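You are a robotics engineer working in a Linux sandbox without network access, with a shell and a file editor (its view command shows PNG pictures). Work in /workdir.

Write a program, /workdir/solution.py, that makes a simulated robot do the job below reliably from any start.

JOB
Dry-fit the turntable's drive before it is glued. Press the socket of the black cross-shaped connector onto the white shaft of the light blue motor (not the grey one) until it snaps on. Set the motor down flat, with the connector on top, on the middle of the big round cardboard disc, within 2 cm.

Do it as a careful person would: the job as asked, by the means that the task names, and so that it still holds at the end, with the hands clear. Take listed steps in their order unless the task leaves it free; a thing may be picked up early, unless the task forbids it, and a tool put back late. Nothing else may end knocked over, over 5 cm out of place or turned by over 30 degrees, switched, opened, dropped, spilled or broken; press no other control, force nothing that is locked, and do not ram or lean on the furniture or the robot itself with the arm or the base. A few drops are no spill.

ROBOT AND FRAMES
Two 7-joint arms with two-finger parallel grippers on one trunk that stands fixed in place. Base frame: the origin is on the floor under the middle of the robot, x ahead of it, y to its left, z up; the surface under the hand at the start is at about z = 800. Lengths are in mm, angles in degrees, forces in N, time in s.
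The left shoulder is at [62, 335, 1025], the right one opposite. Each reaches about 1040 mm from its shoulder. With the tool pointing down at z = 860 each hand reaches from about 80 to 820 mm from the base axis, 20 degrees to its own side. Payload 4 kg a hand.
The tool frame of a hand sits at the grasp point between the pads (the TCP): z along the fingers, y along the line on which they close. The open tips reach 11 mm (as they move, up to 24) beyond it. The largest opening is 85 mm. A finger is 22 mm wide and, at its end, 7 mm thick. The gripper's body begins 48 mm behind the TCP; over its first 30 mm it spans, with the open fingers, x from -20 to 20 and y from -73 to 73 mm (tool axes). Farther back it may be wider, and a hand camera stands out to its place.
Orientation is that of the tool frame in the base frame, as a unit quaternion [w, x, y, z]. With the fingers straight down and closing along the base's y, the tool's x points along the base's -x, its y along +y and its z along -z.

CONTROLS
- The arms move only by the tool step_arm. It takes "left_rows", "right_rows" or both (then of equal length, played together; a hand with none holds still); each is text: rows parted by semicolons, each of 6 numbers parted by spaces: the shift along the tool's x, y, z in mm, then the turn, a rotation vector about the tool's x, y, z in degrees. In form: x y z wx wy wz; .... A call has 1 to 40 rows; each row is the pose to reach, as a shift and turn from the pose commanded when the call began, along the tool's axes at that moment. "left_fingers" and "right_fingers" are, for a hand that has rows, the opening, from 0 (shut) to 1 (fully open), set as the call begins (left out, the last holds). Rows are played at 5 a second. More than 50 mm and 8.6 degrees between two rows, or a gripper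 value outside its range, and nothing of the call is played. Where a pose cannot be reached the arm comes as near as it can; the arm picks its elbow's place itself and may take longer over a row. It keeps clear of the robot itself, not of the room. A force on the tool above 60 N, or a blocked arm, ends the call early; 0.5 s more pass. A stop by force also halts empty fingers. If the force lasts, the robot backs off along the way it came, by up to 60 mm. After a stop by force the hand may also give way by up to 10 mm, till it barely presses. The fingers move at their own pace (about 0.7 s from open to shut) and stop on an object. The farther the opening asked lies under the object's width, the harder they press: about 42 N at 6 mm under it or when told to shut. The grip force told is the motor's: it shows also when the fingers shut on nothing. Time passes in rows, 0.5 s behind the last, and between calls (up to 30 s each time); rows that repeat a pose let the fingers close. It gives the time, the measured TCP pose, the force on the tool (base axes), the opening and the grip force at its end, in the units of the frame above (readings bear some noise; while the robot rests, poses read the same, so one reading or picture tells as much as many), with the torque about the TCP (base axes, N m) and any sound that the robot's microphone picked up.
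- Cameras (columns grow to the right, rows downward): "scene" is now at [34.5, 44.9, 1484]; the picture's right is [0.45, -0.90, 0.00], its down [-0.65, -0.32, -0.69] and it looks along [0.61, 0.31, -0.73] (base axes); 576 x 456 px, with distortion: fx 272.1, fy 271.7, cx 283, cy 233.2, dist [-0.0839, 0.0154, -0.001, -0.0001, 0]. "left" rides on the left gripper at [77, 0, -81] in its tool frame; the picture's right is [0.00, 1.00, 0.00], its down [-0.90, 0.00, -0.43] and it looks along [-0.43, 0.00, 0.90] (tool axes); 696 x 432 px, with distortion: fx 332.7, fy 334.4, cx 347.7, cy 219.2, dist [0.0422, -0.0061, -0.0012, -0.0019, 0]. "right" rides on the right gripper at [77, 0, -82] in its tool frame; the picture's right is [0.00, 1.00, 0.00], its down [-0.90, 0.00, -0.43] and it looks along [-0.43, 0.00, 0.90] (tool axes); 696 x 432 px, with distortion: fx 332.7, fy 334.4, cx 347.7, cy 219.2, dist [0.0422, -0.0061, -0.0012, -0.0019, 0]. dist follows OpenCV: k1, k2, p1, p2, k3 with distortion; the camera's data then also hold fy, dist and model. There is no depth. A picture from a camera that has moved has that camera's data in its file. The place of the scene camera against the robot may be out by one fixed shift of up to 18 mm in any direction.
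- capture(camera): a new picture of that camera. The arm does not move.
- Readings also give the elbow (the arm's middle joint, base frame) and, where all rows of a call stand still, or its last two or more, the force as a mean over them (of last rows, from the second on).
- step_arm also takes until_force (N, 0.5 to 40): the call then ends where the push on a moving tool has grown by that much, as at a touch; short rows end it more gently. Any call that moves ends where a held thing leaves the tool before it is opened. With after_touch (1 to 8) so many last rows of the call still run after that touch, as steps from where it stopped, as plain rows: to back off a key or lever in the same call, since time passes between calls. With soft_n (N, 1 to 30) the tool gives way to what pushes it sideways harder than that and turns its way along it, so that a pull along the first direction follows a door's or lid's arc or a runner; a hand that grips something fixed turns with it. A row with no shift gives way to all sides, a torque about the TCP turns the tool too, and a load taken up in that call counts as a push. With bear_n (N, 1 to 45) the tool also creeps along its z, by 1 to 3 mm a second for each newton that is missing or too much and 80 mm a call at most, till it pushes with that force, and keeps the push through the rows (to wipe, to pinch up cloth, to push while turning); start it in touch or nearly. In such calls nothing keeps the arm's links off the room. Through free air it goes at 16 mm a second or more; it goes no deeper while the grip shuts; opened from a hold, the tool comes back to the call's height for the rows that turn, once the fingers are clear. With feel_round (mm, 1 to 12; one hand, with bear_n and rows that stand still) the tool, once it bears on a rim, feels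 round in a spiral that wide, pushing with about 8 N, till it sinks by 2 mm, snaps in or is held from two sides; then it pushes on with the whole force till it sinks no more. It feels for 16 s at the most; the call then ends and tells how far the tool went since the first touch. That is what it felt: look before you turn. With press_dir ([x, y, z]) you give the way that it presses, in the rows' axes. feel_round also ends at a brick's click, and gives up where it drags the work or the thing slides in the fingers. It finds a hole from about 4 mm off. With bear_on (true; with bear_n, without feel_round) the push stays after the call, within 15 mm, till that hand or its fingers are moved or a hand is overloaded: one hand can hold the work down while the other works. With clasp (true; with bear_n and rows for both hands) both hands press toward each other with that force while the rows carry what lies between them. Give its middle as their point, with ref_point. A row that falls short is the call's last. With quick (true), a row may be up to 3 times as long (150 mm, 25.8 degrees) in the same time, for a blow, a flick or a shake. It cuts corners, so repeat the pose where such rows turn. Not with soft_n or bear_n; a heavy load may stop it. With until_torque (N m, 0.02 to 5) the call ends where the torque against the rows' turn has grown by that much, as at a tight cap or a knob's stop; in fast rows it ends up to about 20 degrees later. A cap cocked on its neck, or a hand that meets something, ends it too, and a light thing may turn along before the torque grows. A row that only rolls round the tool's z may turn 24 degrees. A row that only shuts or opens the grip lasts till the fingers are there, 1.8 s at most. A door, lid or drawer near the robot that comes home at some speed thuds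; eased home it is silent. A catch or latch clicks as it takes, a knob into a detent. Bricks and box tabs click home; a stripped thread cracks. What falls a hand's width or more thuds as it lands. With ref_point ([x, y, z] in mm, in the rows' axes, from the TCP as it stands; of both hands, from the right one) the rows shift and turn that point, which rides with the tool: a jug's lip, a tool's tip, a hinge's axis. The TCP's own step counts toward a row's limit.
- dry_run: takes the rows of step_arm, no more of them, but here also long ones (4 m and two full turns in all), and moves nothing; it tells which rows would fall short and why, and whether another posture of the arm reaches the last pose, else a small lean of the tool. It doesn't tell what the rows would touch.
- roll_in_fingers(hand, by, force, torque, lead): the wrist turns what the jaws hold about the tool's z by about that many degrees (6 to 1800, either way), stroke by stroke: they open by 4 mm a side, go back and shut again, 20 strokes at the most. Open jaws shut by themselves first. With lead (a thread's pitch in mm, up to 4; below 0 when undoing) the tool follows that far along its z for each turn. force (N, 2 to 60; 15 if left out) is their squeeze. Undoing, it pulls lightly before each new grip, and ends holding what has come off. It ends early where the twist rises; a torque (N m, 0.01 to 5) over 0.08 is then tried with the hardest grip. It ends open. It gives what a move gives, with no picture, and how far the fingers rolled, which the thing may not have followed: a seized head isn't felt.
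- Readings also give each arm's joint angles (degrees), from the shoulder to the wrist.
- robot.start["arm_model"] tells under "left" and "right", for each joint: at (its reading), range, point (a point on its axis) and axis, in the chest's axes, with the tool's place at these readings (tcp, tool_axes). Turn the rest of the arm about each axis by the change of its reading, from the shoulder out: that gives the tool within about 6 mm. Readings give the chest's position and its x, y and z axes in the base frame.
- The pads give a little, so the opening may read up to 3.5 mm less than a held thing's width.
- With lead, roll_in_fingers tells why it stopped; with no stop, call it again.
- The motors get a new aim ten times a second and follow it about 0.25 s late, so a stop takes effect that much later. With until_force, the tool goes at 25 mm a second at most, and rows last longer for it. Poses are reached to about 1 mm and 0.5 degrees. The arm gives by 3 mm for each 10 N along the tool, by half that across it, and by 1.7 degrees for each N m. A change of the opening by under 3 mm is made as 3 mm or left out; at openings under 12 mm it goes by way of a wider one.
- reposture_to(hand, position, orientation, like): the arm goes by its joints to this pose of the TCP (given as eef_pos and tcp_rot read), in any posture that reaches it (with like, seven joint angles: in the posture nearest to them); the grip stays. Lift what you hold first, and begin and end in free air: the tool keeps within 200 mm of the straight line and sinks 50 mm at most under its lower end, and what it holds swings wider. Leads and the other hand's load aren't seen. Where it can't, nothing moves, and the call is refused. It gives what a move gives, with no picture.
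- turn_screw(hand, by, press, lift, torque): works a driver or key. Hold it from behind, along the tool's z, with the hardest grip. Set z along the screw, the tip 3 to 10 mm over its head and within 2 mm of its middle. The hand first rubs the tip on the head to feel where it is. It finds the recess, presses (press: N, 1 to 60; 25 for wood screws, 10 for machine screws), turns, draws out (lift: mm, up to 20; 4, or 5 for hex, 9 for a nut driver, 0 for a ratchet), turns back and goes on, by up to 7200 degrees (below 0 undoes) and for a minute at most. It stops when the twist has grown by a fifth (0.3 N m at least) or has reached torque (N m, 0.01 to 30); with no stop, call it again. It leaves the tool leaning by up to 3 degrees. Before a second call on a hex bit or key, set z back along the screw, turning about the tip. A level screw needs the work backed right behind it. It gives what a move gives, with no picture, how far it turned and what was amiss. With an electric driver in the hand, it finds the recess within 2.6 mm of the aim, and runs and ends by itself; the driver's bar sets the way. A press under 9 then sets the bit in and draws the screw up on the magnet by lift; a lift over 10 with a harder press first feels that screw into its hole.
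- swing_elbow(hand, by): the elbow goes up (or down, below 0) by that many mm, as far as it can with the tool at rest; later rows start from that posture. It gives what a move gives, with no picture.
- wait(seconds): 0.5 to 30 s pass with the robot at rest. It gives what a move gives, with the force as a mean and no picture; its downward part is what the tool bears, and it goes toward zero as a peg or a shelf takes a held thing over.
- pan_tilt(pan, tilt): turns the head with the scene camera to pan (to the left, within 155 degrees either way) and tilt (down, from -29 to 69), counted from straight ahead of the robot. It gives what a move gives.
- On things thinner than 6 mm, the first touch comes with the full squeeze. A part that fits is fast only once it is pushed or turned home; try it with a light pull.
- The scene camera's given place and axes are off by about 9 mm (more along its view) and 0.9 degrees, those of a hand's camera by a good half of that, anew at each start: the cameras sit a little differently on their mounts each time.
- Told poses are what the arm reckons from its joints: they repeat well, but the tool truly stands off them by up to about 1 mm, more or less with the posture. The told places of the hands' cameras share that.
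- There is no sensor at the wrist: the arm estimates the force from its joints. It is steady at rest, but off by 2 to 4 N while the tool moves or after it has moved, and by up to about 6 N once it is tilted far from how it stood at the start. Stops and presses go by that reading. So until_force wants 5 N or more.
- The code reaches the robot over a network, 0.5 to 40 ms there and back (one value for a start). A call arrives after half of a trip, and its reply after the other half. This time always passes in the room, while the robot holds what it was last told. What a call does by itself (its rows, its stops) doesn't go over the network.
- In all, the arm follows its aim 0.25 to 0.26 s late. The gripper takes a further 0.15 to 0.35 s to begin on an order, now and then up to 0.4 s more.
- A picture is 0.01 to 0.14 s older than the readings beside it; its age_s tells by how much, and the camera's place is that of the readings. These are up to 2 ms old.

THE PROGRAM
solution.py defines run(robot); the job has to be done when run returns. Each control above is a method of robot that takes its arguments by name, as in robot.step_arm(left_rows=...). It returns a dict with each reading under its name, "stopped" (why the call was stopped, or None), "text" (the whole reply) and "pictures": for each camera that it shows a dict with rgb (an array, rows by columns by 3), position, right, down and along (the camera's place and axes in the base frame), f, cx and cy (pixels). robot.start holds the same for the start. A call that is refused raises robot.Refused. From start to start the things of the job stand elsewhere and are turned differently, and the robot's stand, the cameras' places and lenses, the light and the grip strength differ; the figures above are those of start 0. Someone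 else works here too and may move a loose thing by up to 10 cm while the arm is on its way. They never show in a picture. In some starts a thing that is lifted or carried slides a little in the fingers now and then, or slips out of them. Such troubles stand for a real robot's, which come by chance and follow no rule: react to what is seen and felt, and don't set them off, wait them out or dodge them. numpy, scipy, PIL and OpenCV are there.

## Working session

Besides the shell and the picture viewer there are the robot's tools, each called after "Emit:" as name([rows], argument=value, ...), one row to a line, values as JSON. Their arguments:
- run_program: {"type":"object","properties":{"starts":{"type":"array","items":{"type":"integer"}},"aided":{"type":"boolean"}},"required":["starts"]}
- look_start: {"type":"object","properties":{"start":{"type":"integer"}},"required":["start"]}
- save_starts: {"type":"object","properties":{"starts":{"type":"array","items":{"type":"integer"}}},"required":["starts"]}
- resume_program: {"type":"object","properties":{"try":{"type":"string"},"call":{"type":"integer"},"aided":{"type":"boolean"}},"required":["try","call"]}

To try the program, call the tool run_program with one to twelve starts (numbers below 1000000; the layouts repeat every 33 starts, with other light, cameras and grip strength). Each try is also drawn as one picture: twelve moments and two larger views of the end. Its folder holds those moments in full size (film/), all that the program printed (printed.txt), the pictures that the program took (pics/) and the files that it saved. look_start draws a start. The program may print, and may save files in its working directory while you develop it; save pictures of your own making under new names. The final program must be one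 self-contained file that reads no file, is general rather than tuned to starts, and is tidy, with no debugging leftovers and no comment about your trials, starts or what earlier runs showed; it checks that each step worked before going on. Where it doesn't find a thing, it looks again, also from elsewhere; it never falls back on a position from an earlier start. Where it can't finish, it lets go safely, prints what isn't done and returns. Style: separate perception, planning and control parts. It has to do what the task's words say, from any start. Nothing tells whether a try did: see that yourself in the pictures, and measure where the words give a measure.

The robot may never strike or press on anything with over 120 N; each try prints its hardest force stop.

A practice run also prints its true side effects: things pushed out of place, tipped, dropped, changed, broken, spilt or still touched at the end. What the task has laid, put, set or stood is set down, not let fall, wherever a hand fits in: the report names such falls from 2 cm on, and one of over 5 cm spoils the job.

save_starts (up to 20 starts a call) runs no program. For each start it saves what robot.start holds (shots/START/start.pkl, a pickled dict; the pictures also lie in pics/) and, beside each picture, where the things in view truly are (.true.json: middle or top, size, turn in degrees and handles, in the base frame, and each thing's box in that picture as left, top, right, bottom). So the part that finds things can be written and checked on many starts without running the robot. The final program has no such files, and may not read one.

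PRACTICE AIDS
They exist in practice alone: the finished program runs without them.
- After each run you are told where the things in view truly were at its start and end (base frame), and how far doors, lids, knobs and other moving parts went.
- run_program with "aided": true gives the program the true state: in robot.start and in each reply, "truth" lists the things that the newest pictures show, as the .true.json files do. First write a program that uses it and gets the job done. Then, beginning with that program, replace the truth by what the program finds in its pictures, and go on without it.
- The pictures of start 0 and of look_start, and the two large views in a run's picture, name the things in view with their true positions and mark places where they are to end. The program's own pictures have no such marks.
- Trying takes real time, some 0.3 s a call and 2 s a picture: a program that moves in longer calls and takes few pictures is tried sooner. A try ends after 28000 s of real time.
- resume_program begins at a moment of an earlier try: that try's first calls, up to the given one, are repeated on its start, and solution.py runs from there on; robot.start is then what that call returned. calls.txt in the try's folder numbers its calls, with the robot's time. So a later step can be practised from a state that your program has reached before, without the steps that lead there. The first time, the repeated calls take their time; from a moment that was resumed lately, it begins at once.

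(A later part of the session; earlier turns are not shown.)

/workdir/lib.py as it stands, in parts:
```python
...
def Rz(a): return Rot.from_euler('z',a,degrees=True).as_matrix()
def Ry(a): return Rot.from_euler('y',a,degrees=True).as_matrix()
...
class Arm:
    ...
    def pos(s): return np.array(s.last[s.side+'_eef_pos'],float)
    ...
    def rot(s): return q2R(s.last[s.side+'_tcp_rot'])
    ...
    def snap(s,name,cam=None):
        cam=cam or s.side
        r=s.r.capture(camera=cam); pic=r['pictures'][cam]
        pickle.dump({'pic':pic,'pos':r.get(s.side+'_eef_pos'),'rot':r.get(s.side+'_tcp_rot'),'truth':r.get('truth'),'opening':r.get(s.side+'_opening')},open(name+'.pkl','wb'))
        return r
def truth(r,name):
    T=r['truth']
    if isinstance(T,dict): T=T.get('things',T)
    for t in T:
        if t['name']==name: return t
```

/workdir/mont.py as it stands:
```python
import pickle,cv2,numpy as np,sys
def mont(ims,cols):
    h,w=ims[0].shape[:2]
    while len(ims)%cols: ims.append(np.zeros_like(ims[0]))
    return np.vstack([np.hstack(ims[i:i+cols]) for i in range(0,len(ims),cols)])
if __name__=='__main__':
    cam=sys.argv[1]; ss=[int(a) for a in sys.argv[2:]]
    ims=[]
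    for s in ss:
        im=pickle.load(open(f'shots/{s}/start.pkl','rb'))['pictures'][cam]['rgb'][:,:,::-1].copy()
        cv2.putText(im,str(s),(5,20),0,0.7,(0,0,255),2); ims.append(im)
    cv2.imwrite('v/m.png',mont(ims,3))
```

View /workdir/v/m1.png

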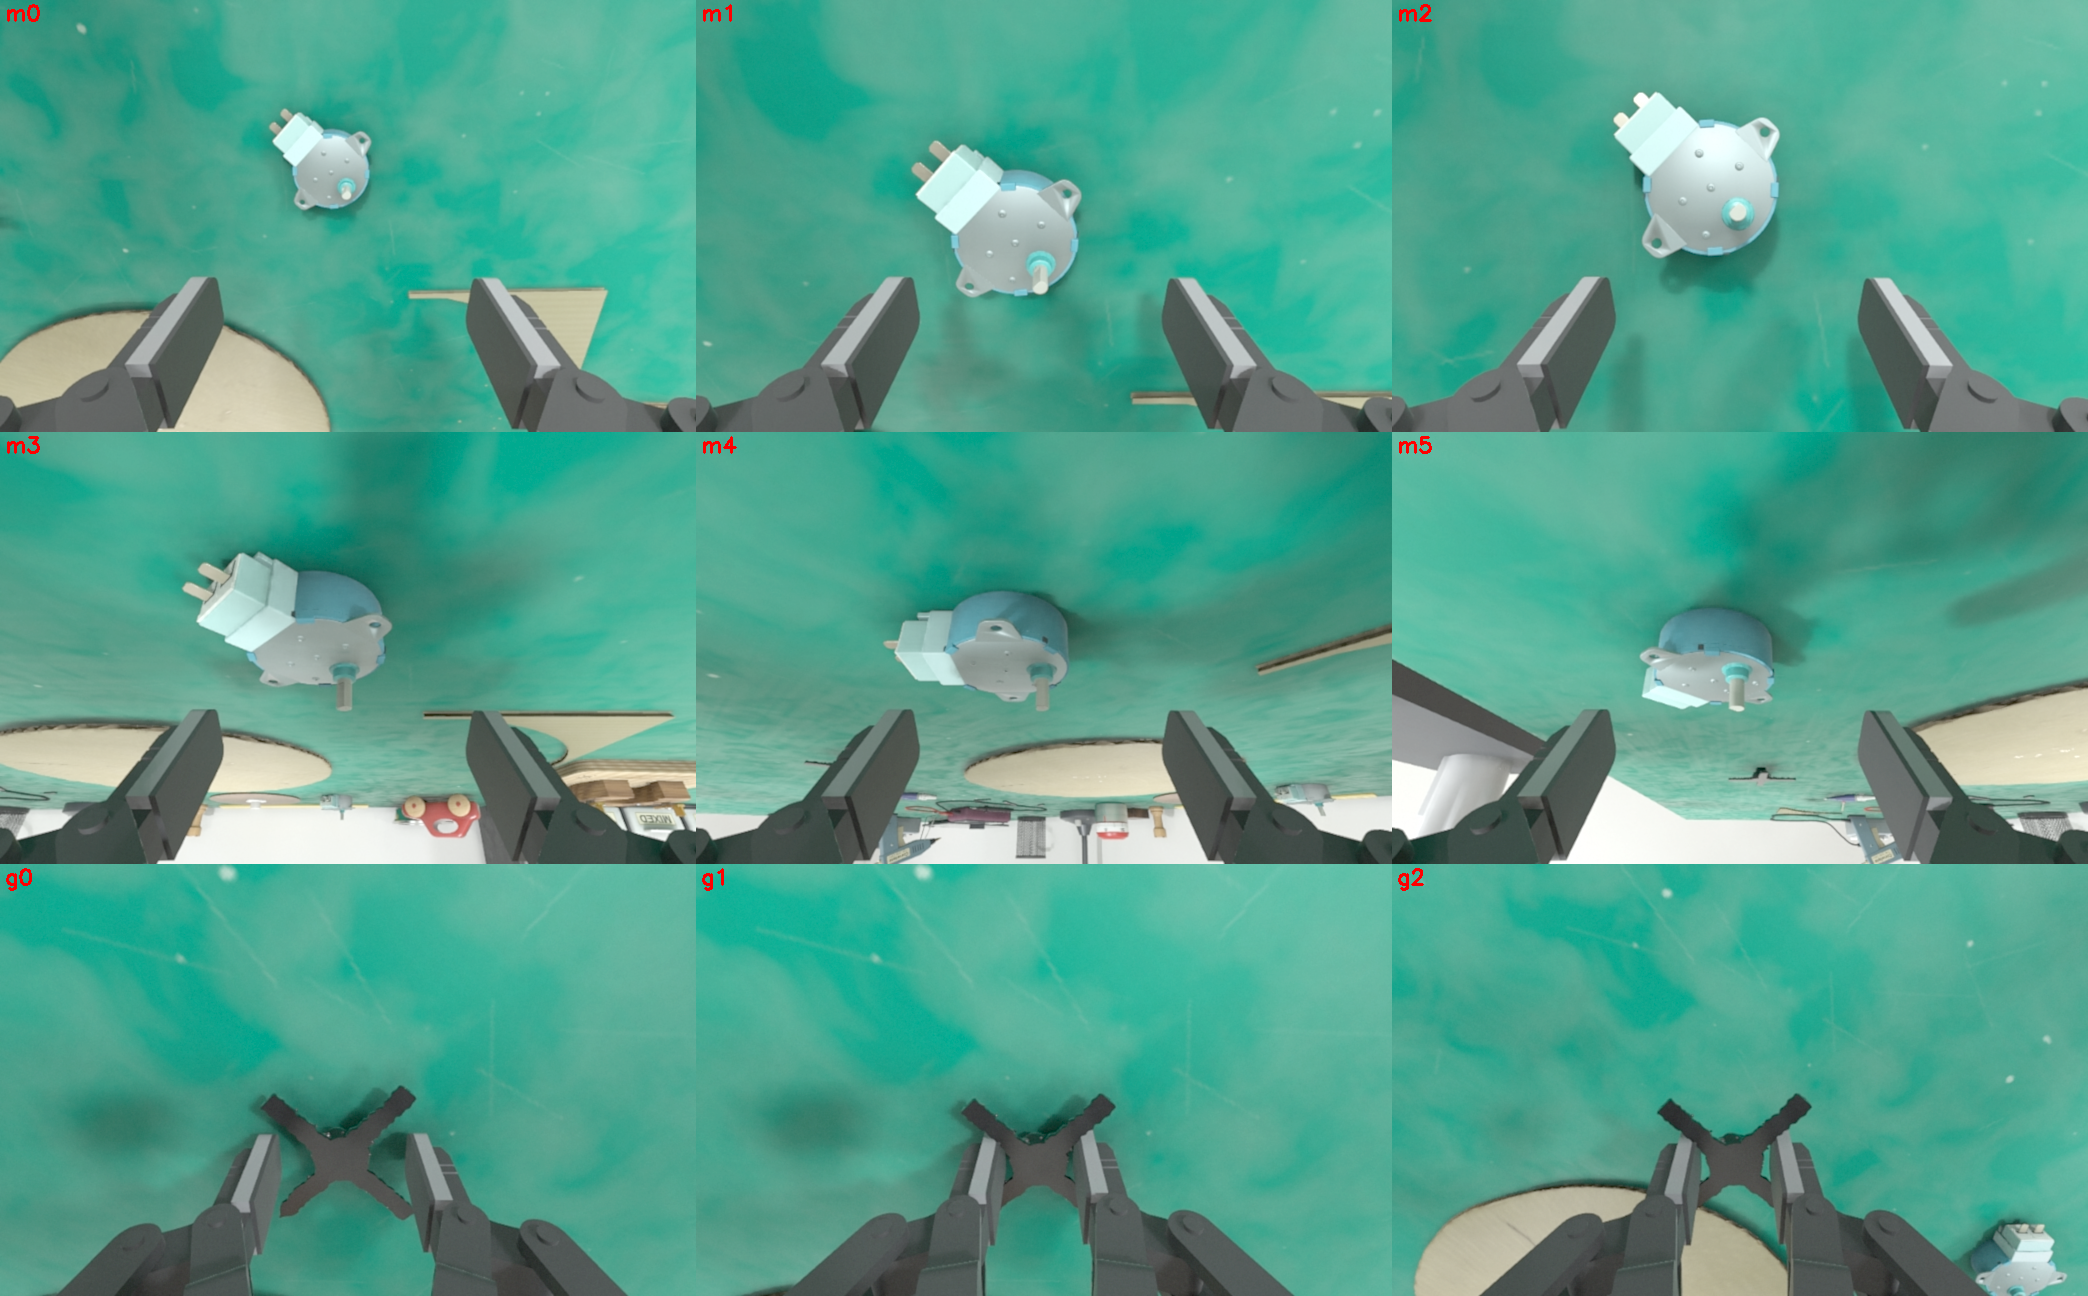

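View /workdir/v/m.png

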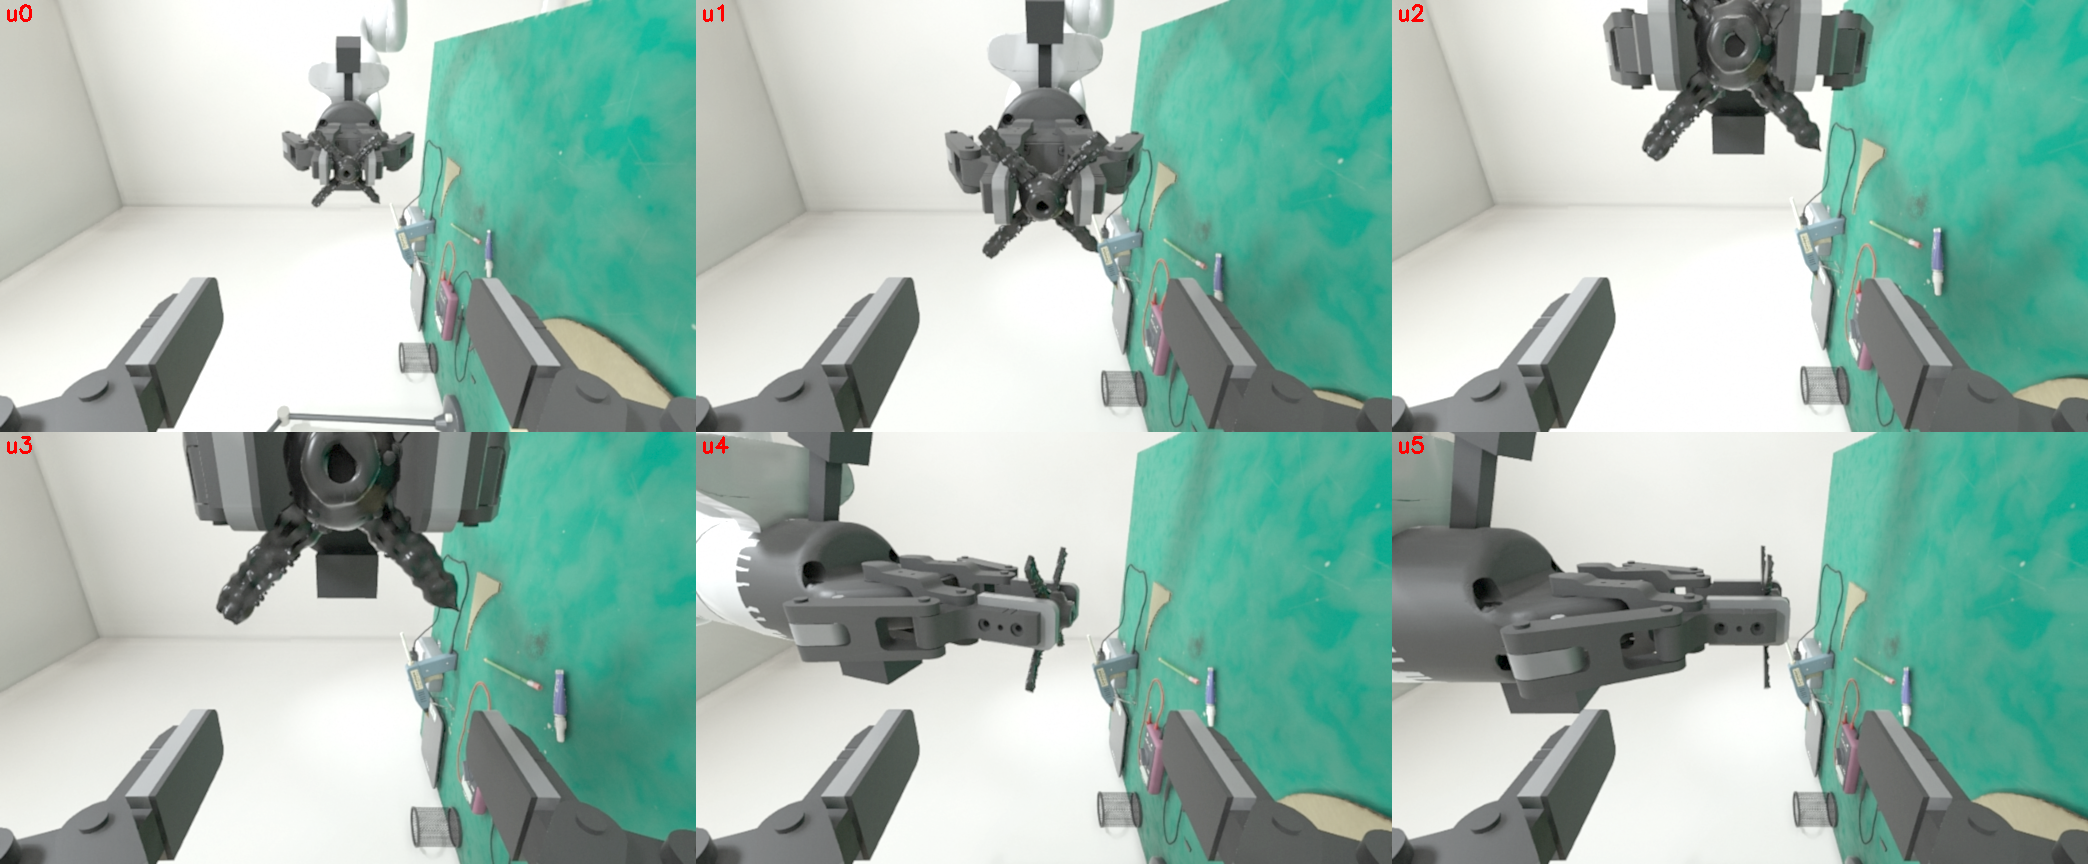

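```bash
cd /workdir; cat > geo.py <<'E'
import numpy as np,cv2,pickle
def project(pic,P):
    P=np.asarray(P,float)-pic['position']
    z=P@pic['along']; x=P@pic['right']/z; y=P@pic['down']/z
    k1,k2,p1,p2,k3=pic['dist']; r2=x*x+y*y; g=1+r2*(k1+r2*(k2+r2*k3))
    return np.stack([pic['f']*(x*g+2*p1*x*y+p2*(r2+2*x*x))+pic['cx'],pic['fy']*(y*g+p1*(r2+2*y*y)+2*p2*x*y)+pic['cy']],-1)
def ortho(pic,c,half,res,ex=(1,0,0),ey=(0,-1,0),interp=cv2.INTER_CUBIC):
    a=np.arange(-half,half+1e-6,res); X,Y=np.meshgrid(a,a)
    uv=project(pic,np.array(c)+X[...,None]*np.array(ex)+Y[...,None]*np.array(ey)).astype(np.float32)
    return cv2.remap(pic['rgb'][:,:,::-1].copy(),uv[...,0],uv[...,1],interp)
def grid(im,half,res,step=5):
    for v in np.arange(-(half//step)*step,half+1e-6,step):
        for w in np.arange(-(half//step)*step,half+1e-6,step):
            cv2.circle(im,(int(round((v+half)/res)),int(round((w+half)/res))),2 if v==0 and w==0 else 1,(0,0,255),-1)
    return im
def gam(im,g=0.5): return (255*(im/255.)**g).astype(np.uint8)
def ld(d,n): return pickle.load(open(f'runs/{d}/{n}.pkl','rb'))
E
python3 - <<'E'
from geo import *
from mont import mont
d='004_start6'
ims=[]
ims.append(grid(ortho(ld(d,'m2')['pic'],[519,183,837],15,0.06),15,0.06))
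ims.append(grid(ortho(ld(d,'m1')['pic'],[519,183,837],15,0.06),15,0.06))
for n,y in(('m3',0),('m4',-45),('m5',-90)):
    a=np.radians(y)
    ims.append(grid(ortho(ld(d,n)['pic'],[519,183,830],15,0.06,(np.sin(a),-np.cos(a),0),(0,0,-1)),15,0.06))
for n in('u1','u2','u3'):
    ims.append(grid(gam(ortho(ld(d,n)['pic'],[480,-60+26,1050],15,0.06,(0,0,-1),(1,0,0))),15,0.06))
cv2.imwrite('v/m.png',mont(ims,4))
E
```

```text
(no output)
```

View /workdir/v/m.png

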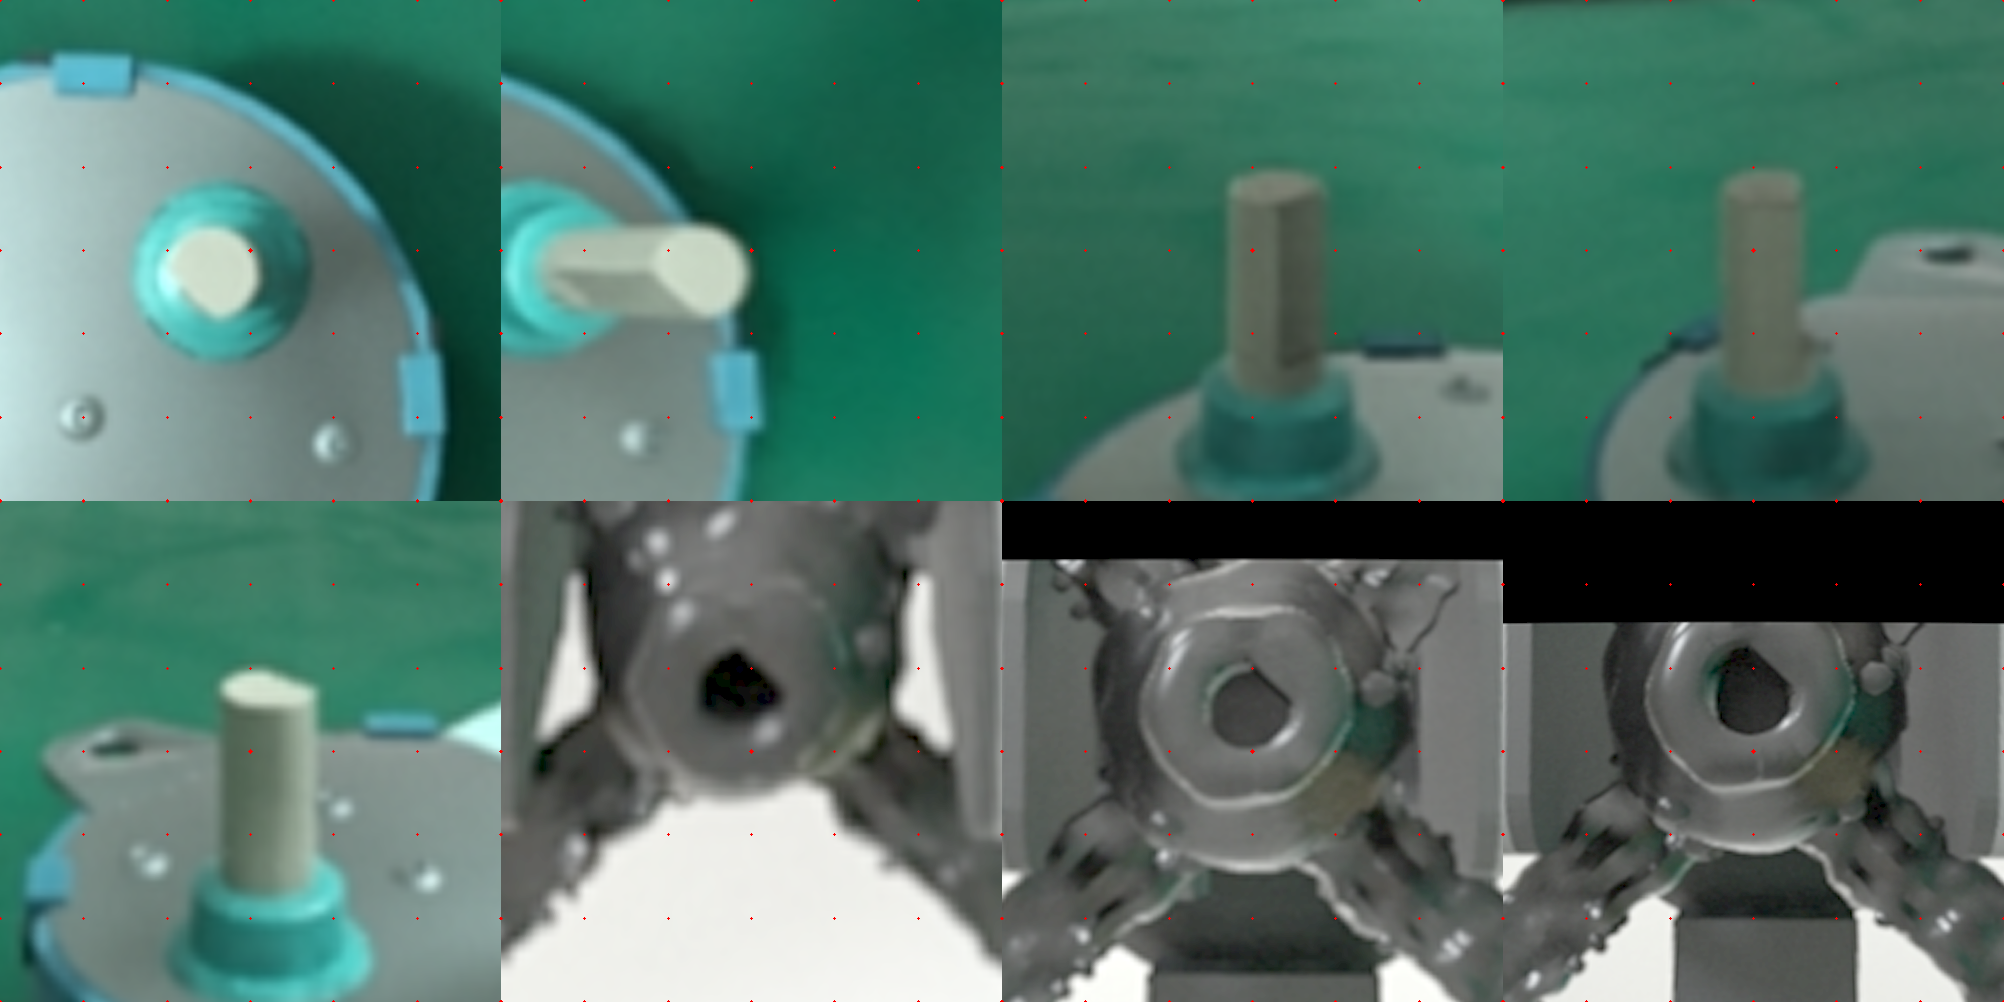

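```bash
cd /workdir
grep -ho '"name": "blue motor shaft"[^}]*"now": [-0-9.]*' shots/*/pics/*.true.json | sed 's/.*now//' | sort | uniq -c
cat >> lib.py <<'E'
SH={'left':np.array([62,335.]),'right':np.array([62,-335.])}
def wrap(a): return (a+180)%360-180
def HR(h,t=0): return Rz(h)@Ry(-t)@np.diag([1.,-1,-1])
class Arm2(Arm):
    def __init__(s,robot,side):
        super().__init__(robot,side)
        y=s.rot[:,1]; h=np.degrees(np.arctan2(y[0],-y[1]))
        f=s.pos[:2]-np.array(s.last[side+'_elbow'][:2]); az=np.degrees(np.arctan2(f[1],f[0]))
        j7=s.last[side+'_joint angles'][6]; g=az+(j7 if side=='right' else -j7)
        s.h=g+wrap(h-g); print('heading',side,h,g,s.h)
    def go(s,p,h=None,t=0,fingers=None,step=40,turn=8,hold=0,**kw):
        p=np.array(p,float); R0=s.rot; p0=s.pos
        y=R0[:,1]; h0=s.h+wrap(np.degrees(np.arctan2(y[0],-y[1]))-s.h); t0=np.degrees(np.arcsin(R0[2,0]))
        h=s.h if h is None else h
        n=int(max(1,np.ceil(np.linalg.norm(p-p0)/step),np.ceil(np.hypot(h-h0,t-t0)/turn)))
        rows=[]
        for i in range(n+hold):
            u=min(i+1,n)/n
            rows.append(np.r_[R0.T@(p-p0)*u,Rot.from_matrix(R0.T@HR(h0+(h-h0)*u,t0+(t-t0)*u)).as_rotvec(degrees=True)])
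        s.h=h
        print('go',p,h,t,end=' ')
        return s.rows(rows,fingers,**kw)
    def rows(s,rows,fingers=None,**kw):
        a={s.side+'_rows':'; '.join(' '.join('%.3f'%v for v in r) for r in rows)}
        if fingers is not None: a[s.side+'_fingers']=fingers
        s.last=s.r.step_arm(**a,**kw); s.show(); return s.last
    def wait(s,t=0.5): s.last=s.r.wait(seconds=t); print('wait',end=' '); s.show()
    def show(s):
        L=s.last; R=s.rot
        print('t',L['time_s'],'at',s.pos,'h %.1f z'%np.degrees(np.arctan2(R[0,1],-R[1,1])),np.degrees(R[:2,2]),'F',L[s.side+'_force'],'op',L[s.side+'_opening'],L[s.side+'_grip_force'],'j',np.round(L[s.side+'_joint angles']).astype(int),L['stopped'] or '',{k:v for k,v in L.items() if k not in s.r.start and k!='truth' and 'allow' not in k and 'mean' not in k} or '')
E
cat > p3.py <<'E'
def run(robot):
    R=Arm2(robot,'right'); L=Arm2(robot,'left')
    c=np.array(truth(robot.start,'black cross connector')['centre'])
    m=np.array(truth(robot.start,'blue motor shaft')['centre'])
    L.go([400,500,1050],30); R.go([400,-500,1050],-30)
    robot.pan_tilt(pan=0,tilt=50); R.snap('scene','scene')
    for k,t,A,h0 in (('c',c,R,25),('m',m,L,-25)):
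        i=0
        A.go([t[0],t[1],930],h0)
        for z,hs in ((930,(0,-120)),(t[2]+25,(-120,-60,0,60,120))):
            for h in hs:
                A.go([t[0],t[1],z],h0+h); A.wait(); A.snap(k+str(i)); i+=1
        for h in (120,0,-120):
            A.go(np.array([t[0],t[1],t[2]+25])-Rz(h0+h)@[65,0,0],h0+h); A.wait(); A.snap(k+str(i)); i+=1
        for h in (-60,0,60):
            A.go(t+[0,0,125]-HR(h0+h,25)@np.array([77,0,-82]),h0+h,25); A.wait(); A.snap(k+str(i)); i+=1
        A.go([t[0],t[1],900],h0)
        for j in range(4): A.go([t[0],t[1],900],h0); A.wait()
        for j in range(5): A.rows([[0.2,0,0,0,0,0]])
        for j in range(5): A.rows([[-0.2,0,0,0,0,0]])
        A.go([400,500 if A is L else -500,1050],-h0)
E
cat lib.py p3.py > solution.py
```

```text
     96 ": 0.0
```

Emit:
run_program(starts=[4], aided=true)

```text
start 4: the program ran to its end; ended at 146 s after 124 calls; force stops 0; side effects: none; picture: runs/005_start4/film.png
truly, at the start (base frame, mm): blue motor shaft middle [494.0, 151.0, 830.0], turned to 0.0 degrees (shut 0.0, open 360.0); blue turntable motor middle [513.0, 162.0, 812.0], turned 29.0 degrees; cardboard disc middle top [800.0, -50.0, 804.0], turned -90.0 degrees; black cross connector middle [546.0, -148.0, 807.0], turned -90.0 degrees; big cardboard offcut middle [695.0, 269.0, 802.0], turned -88.0 degrees; super glue tube middle [699.0, -348.0, 805.0], turned 118.0 degrees; cardboard disc middle [799.0, -50.0, 804.0], turned -90.0 degrees; right turn button middle [812.0, 409.0, 835.0], turned to -0.0 degrees (shut 0.0, open 90.0); middle black plastic scrap middle [835.0, -338.0, 801.0], turned -115.0 degrees; pencil middle [725.0, -475.0, 804.0], turned -76.0 degrees; motor lead connector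 middle [715.0, 566.0, 805.0], turned -32.0 degrees
truly, at the end (base frame, mm): blue motor shaft middle [494.0, 151.0, 830.0], turned to 0.0 degrees (shut 0.0, open 360.0); blue turntable motor middle [513.0, 162.0, 812.0], turned 29.0 degrees; cardboard disc middle top [800.0, -50.0, 804.0], turned -90.0 degrees; small cardboard offcut middle [691.0, -609.0, 802.0], turned 1.0 degrees; big cardboard offcut middle [695.0, 269.0, 802.0], turned -88.0 degrees; motor lead connector middle [715.0, 566.0, 805.0], turned -32.0 degrees; pencil middle [725.0, -475.0, 804.0], turned -76.0 degrees; super glue tube middle [699.0, -348.0, 805.0], turned 118.0 degrees; motor lead middle [678.0, 722.0, 811.0]; black cross connector middle [546.0, -148.0, 807.0], turned -90.0 degrees
truly, parts that move: blue motor shaft turns from 0 (shut) to 360 (open) degrees: 0 at the start, 0 to 0 on the way, 0 at the end; right turn button turns from 0 (shut) to 90 (open) degrees: -0 at the start, -0 to -0 on the way, -0 at the end; multimeter dial turns from -48 (shut) to 48 (open) degrees: -48 at the start, -48 to -48 on the way, -48 at the end
0 t 128.3 at [493.9 151.5 899.9] h -25.0 z [ 0. -0.] F [-1.5, -1.4, 0.0] op 85.2 0.1 j [ 45  33  35  96 -21  58  22]  
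go [494. 151. 900.] -25 0 t 129.0 at [494.1 150.5 899.9] h -24.8 z [ 0. -0.] F [-1.1, -1.0, 0.6] op 85.2 0.1 j [ 45  33  35  96 -22  58  22]  
wait t 130.0 at [494.2 150.6 899.8] h -24.8 z [ 0. -0.] F [-1.0, -1.0, 0.6] op 85.2 0.0 j [ 45  33  35  96 -22  58  22]  
go [494. 151. 900.] -25 0 t 130.8 at [494.2 150.6 899.8] h -24.8 z [ 0. -0.] F [-1.0, -1.0, 0.6] op 85.2 0.0 j [ 45  33  35  96 -22  58  22]  
wait t 131.8 at [494.2 150.6 899.8] h -24.8 z [ 0. -0.] F [-1.0, -1.0, 0.6] op 85.2 0.1 j [ 45  33  35  96 -22  58  22]  
go [494. 151. 900.] -25 0 t 132.5 at [494.  152.  899.8] h -25.3 z [ 0. -0.] F [-1.2, -2.2, 1.2] op 85.2 0.1 j [ 45  33  35  96 -21  58  22]  
wait t 133.5 at [494.  151.9 899.8] h -25.3 z [ 0. -0.] F [-1.2, -2.2, 1.2] op 85.2 0.0 j [ 45  33  35  96 -21  58  22]  
go [494. 151. 900.] -25 0 t 134.2 at [493.9 150.4 900.9] h -24.8 z [ 0. -0.] F [-0.9, -1.1, 0.8] op 85.2 0.1 j [ 45  33  35  96 -21  58  22]  
wait t 135.2 at [494.  150.6 900.8] h -24.8 z [ 0. -0.] F [-0.9, -1.1, 0.9] op 85.2 0.0 j [ 45  33  35  96 -21  58  22]  
t 136.0 at [494.  150.6 900.8] h -24.8 z [ 0. -0.] F [-0.9, -1.2, 0.9] op 85.2 0.0 j [ 45  33  35  96 -21  58  22]  
t 136.7 at [494.  150.6 900.8] h -24.8 z [ 0. -0.] F [-0.9, -1.1, 0.9] op 85.2 0.1 j [ 45  33  35  96 -21  58  22]  
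t 137.4 at [494.  150.6 900.8] h -24.8 z [ 0. -0.] F [-0.8, -1.1, 0.9] op 85.2 0.2 j [ 45  33  35  96 -21  58  22]  
t 138.1 at [495.  150.6 900.8] h -24.8 z [ 0. -0.] F [-1.3, -1.2, 0.8] op 85.2 0.0 j [ 45  33  35  95 -21  59  22]  
t 138.8 at [495.  150.6 900.7] h -24.8 z [ 0. -0.] F [-1.4, -1.3, 0.8] op 85.2 0.1 j [ 45  33  35  95 -21  59  22]  
t 139.6 at [495.  150.6 900.7] h -24.8 z [ 0. -0.] F [-1.3, -1.3, 0.8] op 85.2 0.1 j [ 45  33  35  95 -21  59  22]  
t 140.3 at [495.  150.6 900.7] h -24.8 z [ 0. -0.] F [-1.3, -1.3, 0.8] op 85.2 0.0 j [ 45  33  35  95 -21  59  22]  
t 141.0 at [493.9 150.4 900.8] h -24.8 z [ 0. -0.] F [-1.3, -1.5, 1.3] op 85.2 0.1 j [ 45  33  35  96 -21  58  22]  
t 141.7 at [493.9 150.6 900.9] h -24.8 z [ 0. -0.] F [-1.2, -1.5, 1.3] op 85.2 0.1 j [ 45  33  35  96 -21  58  22]  
t 142.4 at [493.9 150.6 900.8] h -24.8 z [ 0. -0.] F [-1.2, -1.5, 1.4] op 85.2 0.1 j [ 45  33  35  96 -21  58  22]  
go [ 400.  500. 1050.] 25 0 t 145.7 at [ 400.9  499.3 1051. ] h 24.8 z [-0.27  0.17] F [-0.1, -1.7, 0.7] op 85.2 0.1 j [ 20  15  59  95 -12  77  16]
```

```bash
cd /workdir; grep -v ^wait runs/005_start4/printed.txt | cut -c1-170 | sed 's/op 85.[0-9] 0.[0-9]//' | head -32; python3 - <<'E'
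from geo import *
from mont import mont
d='005_start4'
ims=[gam(ortho(ld(d,'c%d'%i)['pic'],[546,-148,813.5],50,0.33),0.7) for i in (0,2,4,6,8,11)]
ims+=[ortho(ld(d,'m%d'%i)['pic'],[513,162,820],50,0.33) for i in range(1,13)]
cv2.imwrite('v/m.png',mont(ims,6))
E
```

```text
heading right -179.88540802080385 181.4866701719123 180.11459197919618
heading left 180.0 -181.38125033152528 -180.0
go [ 400.  500. 1050.] 30 0 t 5.9 at [ 400.6  500.6 1050.2] h 29.9 z [ 0.42 -0.24] F [0.0, -1.1, 0.1]  j [-29  10  -2  94   0  75  -3]  
go [ 400. -500. 1050.] -30 0 t 12.1 at [ 400.2 -500.1 1051.1] h -30.1 z [-0.17 -0.19] F [0.3, 1.0, 2.3]  j [-21  10   6  94  -1  76  -2]  
go [ 546. -148.  930.] 25 0 t 16.5 at [ 545.7 -148.3  930.5] h 25.0 z [-0.02  0.11] F [1.2, 0.9, 1.4]  j [ 13  35 -13  81   8  65  -2]  
go [ 546. -148.  930.] 25 0 t 17.9 at [ 545.4 -147.1  929.8] h 25.0 z [-0.02  0.11] F [0.7, 1.1, 1.4]  j [ 13  35 -13  81   8  65  -2]  
go [ 546. -148.  930.] -95 0 t 22.5 at [ 546.7 -147.1  929.9] h -94.9 z [ 0.16 -0.01] F [0.5, 1.0, 0.6]  j [  31   34   18   82  -11   65 -107]  
go [ 546. -148.  832.] -95 0 t 24.6 at [ 545.8 -149.3  831.4] h -94.8 z [0.08 0.08] F [1.0, 0.4, 1.6]  j [  29   41   15   89  -13   51 -105]  
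go [ 546. -148.  832.] -35 0 t 27.8 at [ 545.8 -147.4  832.2] h -35.3 z [-0.03 -0.47] F [0.6, 0.0, 1.4]  j [ 20  41   0  88   1  51 -56]  
go [ 546. -148.  832.] 25 0 t 31.0 at [ 545.9 -148.3  831.9] h 25.7 z [0.11 0.03] F [0.4, 0.9, 0.7]  j [ 10  43 -18  88  15  52  -7]  
go [ 546. -148.  832.] 85 0 t 34.1 at [ 546.2 -149.   832.2] h 84.8 z [0.33 0.15] F [-0.6, 1.4, 0.5]  j [  1  46 -32  88  28  54  42]  
go [ 546. -148.  832.] 145 0 t 37.3 at [ 545.8 -147.9  832.1] h 145.4 z [-0.18  0.18] F [-0.1, 0.5, 2.8]  j [ -6  51 -48  87  41  61  93]  
go [ 599.24 -185.28  832.  ] 145 0 t 39.3 at [ 599.7 -185.1  831.6] h 145.2 z [-0.29  0.21] F [0.5, 1.2, 1.2]  j [ -8  55 -47  78  41  65 102]  
go [ 487.09 -175.47  832.  ] 25 0 t 44.1 at [ 486.5 -175.6  832.1] h 24.7 z [ 0.05 -0.22] F [1.5, 1.3, 0.8]  j [  8  36 -17 102  15  44  -9]  
go [551.67 -83.25 832.  ] -95 0 t 48.8 at [551.8 -82.9 831.9] h -94.9 z [-0.08 -0.08] F [-0.4, -0.2, 1.3]  j [  35   45   15   82  -13   55 -112]  
go [ 517.22 -127.85  825.14] -35 25 t 52.1 at [ 516.6 -127.6  825.4] h -35.2 z [ 19.77 -13.89] F [0.6, 1.1, 3.0]  j [ 52  39  20 106  22  31 -90]  
go [ 514.16 -162.85  825.14] 25 25 t 55.4 at [ 515.4 -163.2  824.9] h 25.2 z [22.13 10.23] F [0.2, -0.3, 2.0]  j [ 12  31  -8 123  51   2 -43]  
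go [ 542.94 -183.    825.14] 85 25 t 58.6 at [ 542.  -182.1  825.9] h 85.0 z [ 2.09 24.37] F [0.5, 0.2, 1.8]  j [-36  66 -73  99  51  50  38]  
go [ 546. -148.  900.] 25 0 t 62.0 at [ 546.4 -147.9  899.9] h 25.4 z [ 0.05 -0.22] F [0.3, 0.7, 1.1]  j [ -7  46 -51  83  37  69 -24]  
go [ 546. -148.  900.] 25 0 t 62.7 at [ 546.6 -148.2  900. ] h 24.7 z [ 0.05 -0.22] F [-0.1, 1.3, 1.6]  j [ -7  46 -50  83  37  69 -24]  
go [ 546. -148.  900.] 25 0 t 64.5 at [ 545.2 -148.   899.1] h 25.1 z [-0.27  0.17] F [-0.3, 0.5, 1.4]  j [ -7  46 -51  83  37  69 -24]  
go [ 546. -148.  900.] 25 0 t 66.2 at [ 546.3 -148.2  899.6] h 25.1 z [-0.14  0.09] F [-0.8, -0.2, 2.2]  j [ -7  46 -51  83  37  69 -23]  
go [ 546. -148.  900.] 25 0 t 67.9 at [ 546.4 -148.   900.7] h 25.1 z [-0.14  0.09] F [0.3, -0.5, 1.1]  j [ -7  46 -51  82  36  69 -23]  
t 69.7 at [ 546.4 -148.   900.6] h 25.1 z [-0.14  0.09] F [0.3, -0.4, 1.1]  j [ -7  46 -51  82  36  69 -23]  
t 70.4 at [ 546.4 -148.   900.6] h 25.1 z [-0.14  0.09] F [0.5, -0.4, 0.9]  j [ -7  46 -51  82  36  69 -23]  
t 71.1 at [ 546.2 -147.   900.4] h 25.1 z [-0.14  0.09] F [0.0, -0.3, 1.3]  j [ -7  46 -51  82  36  69 -23]  
t 71.8 at [ 546.2 -147.   900.4] h 25.1 z [-0.14  0.09] F [0.0, 0.0, 1.0]  j [ -7  46 -51  82  36  69 -23]  
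t 72.5 at [ 547.4 -147.3  900.6] h 25.1 z [-0.14  0.09] F [-0.3, 0.5, 1.0]  j [ -7  46 -51  82  36  69 -23]  
t 73.3 at [ 547.4 -147.2  900.6] h 25.1 z [-0.14  0.09] F [-0.3, 0.2, 1.0]  j [ -7  46 -51  82  36  69 -23]  
t 74.0 at [ 546.3 -147.3  900.7] h 25.1 z [-0.14  0.09] F [1.2, 0.5, 1.7]  j [ -7  46 -51  82  36  69 -23]  
t 74.7 at [ 546.3 -147.3  900.6] h 25.1 z [-0.14  0.09] F [1.2, 0.5, 1.6]  j [ -7  46 -51  82  36  69 -23]  
t 75.4 at [ 546.3 -147.3  900.6] h 25.1 z [-0.14  0.09] F [1.1, 0.3, 1.6]  j [ -7  46 -51  82  36  69 -23]  
```

View /workdir/v/m.png

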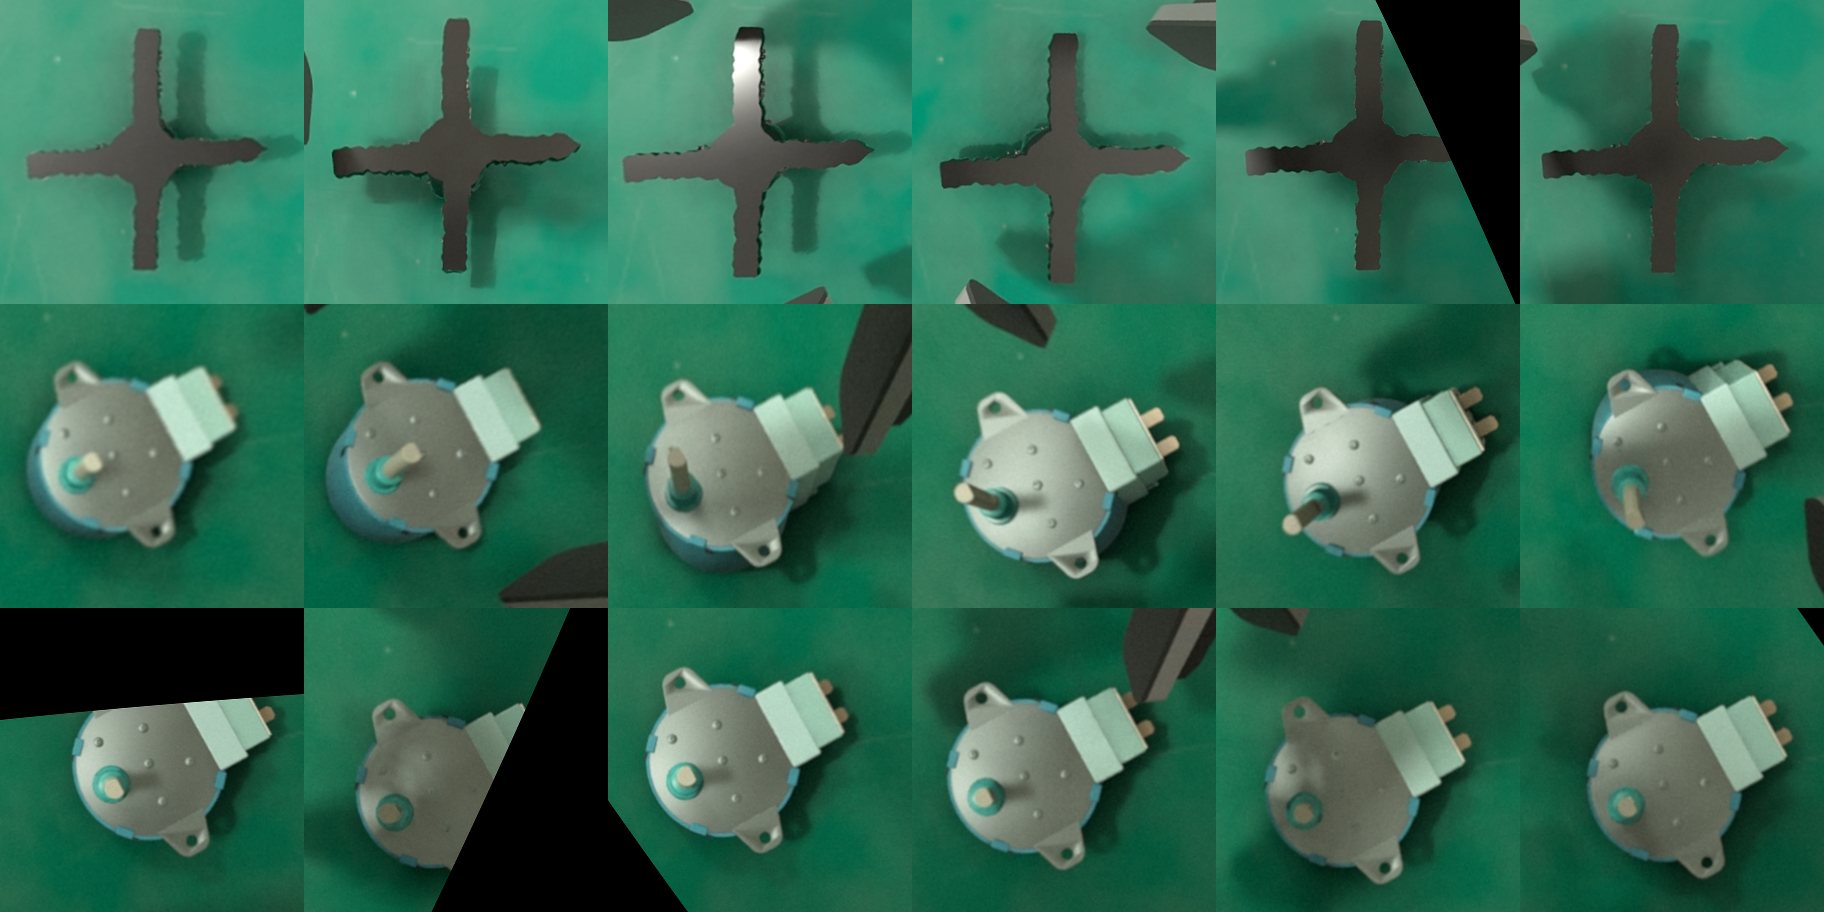

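```bash
cd /workdir; cat > p4.py <<'E'
def az(side,p): d=np.array(p[:2])-SH[side]; return np.degrees(np.arctan2(d[1],d[0]))
def tr(A):
    r=A.r.capture(camera=A.side)
    print('   TRUTH',[(t['name'][:9],t['centre'],t.get('yaw'),t.get('tilt'),t.get('now'),t.get('foot_top_z')) for t in r['truth'] if 'blue' in t['name'] or 'cross' in t['name']])
    return r
def run(robot):
    R=Arm2(robot,'right'); L=Arm2(robot,'left')
    C=truth(robot.start,'black cross connector'); c=np.array(C['centre'])
    M=truth(robot.start,'blue turntable motor')
    m=np.array(truth(robot.start,'blue motor shaft')['centre'])
    D=np.array(truth(robot.start,'cardboard disc middle')['top'])
    L.go([400,500,1050],30)
    dy=M['yaw']-C['yaw']; a0=az('right',c); a1=az('right',m)
    h0,h1=min([(a0+wrap(h-a0),a1+wrap(h+dy-a1)) for h in (47,137,227,317)],key=lambda q:max(abs(q[0]-a0),abs(q[1]-a1)))
    R.go([c[0],c[1],880],h0,fingers=0.6)
    R.go([c[0],c[1],826]); R.rows([[0]*6],fingers=0); R.snap('g0')
    R.go([c[0],c[1],872]); R.go([m[0],m[1],872],h1); R.snap('g1'); tr(R)
    R.go([m[0],m[1],845],until_force=6,step=2); tr(R)
    R.rows([[0]*6]*10,bear_n=20,feel_round=4); print(R.last['text'][-400:]); tr(R)
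    R.rows([[0]*6]*10,bear_n=45); tr(R);  R.snap('g2')
    R.go(R.pos+[0,0,12],step=3); r=tr(R); R.snap('g3')
    R.go(R.pos+[0,0,5],h1+wrap(a1+180-M['yaw'])*0.5); r=tr(R)
    R.go(R.pos+[0,0,-30],until_force=6,step=3); r=tr(R)
    R.rows([[0]*6],fingers=0.6); R.go(R.pos+[0,0,60]); r=tr(R); R.snap('g4')
    M=truth(r,'blue turntable motor'); g=np.array(M['centre'])+Rz(M['yaw'])@[27,0,0]; g[2]=826
    h=a1+wrap(M['yaw']+180-a1)
    if abs(h-a1)>80: return
    R.go(g+[0,0,70],h,35,fingers=0.6); R.go(g,h,35,until_force=8); R.snap('t0'); R.rows([[0]*6],fingers=0); tr(R);R.snap('t1')
    R.go(g+[0,0,20],h,35); tr(R)
    h=az('right',D); g=D+Rz(h)@[-32,0,0]
    R.go(g+[0,0,42],h,35); tr(R); R.snap('t2'); R.go(g+[0,0,15],h,35,until_force=6,step=3); tr(R); R.rows([[0]*6],fingers=0.6); 
    R.go(R.pos+Rz(h)@[-40,0,50],h,35); tr(R); R.snap('t3')
E
cat lib.py p4.py > solution.py
```

```text
(no output)
```

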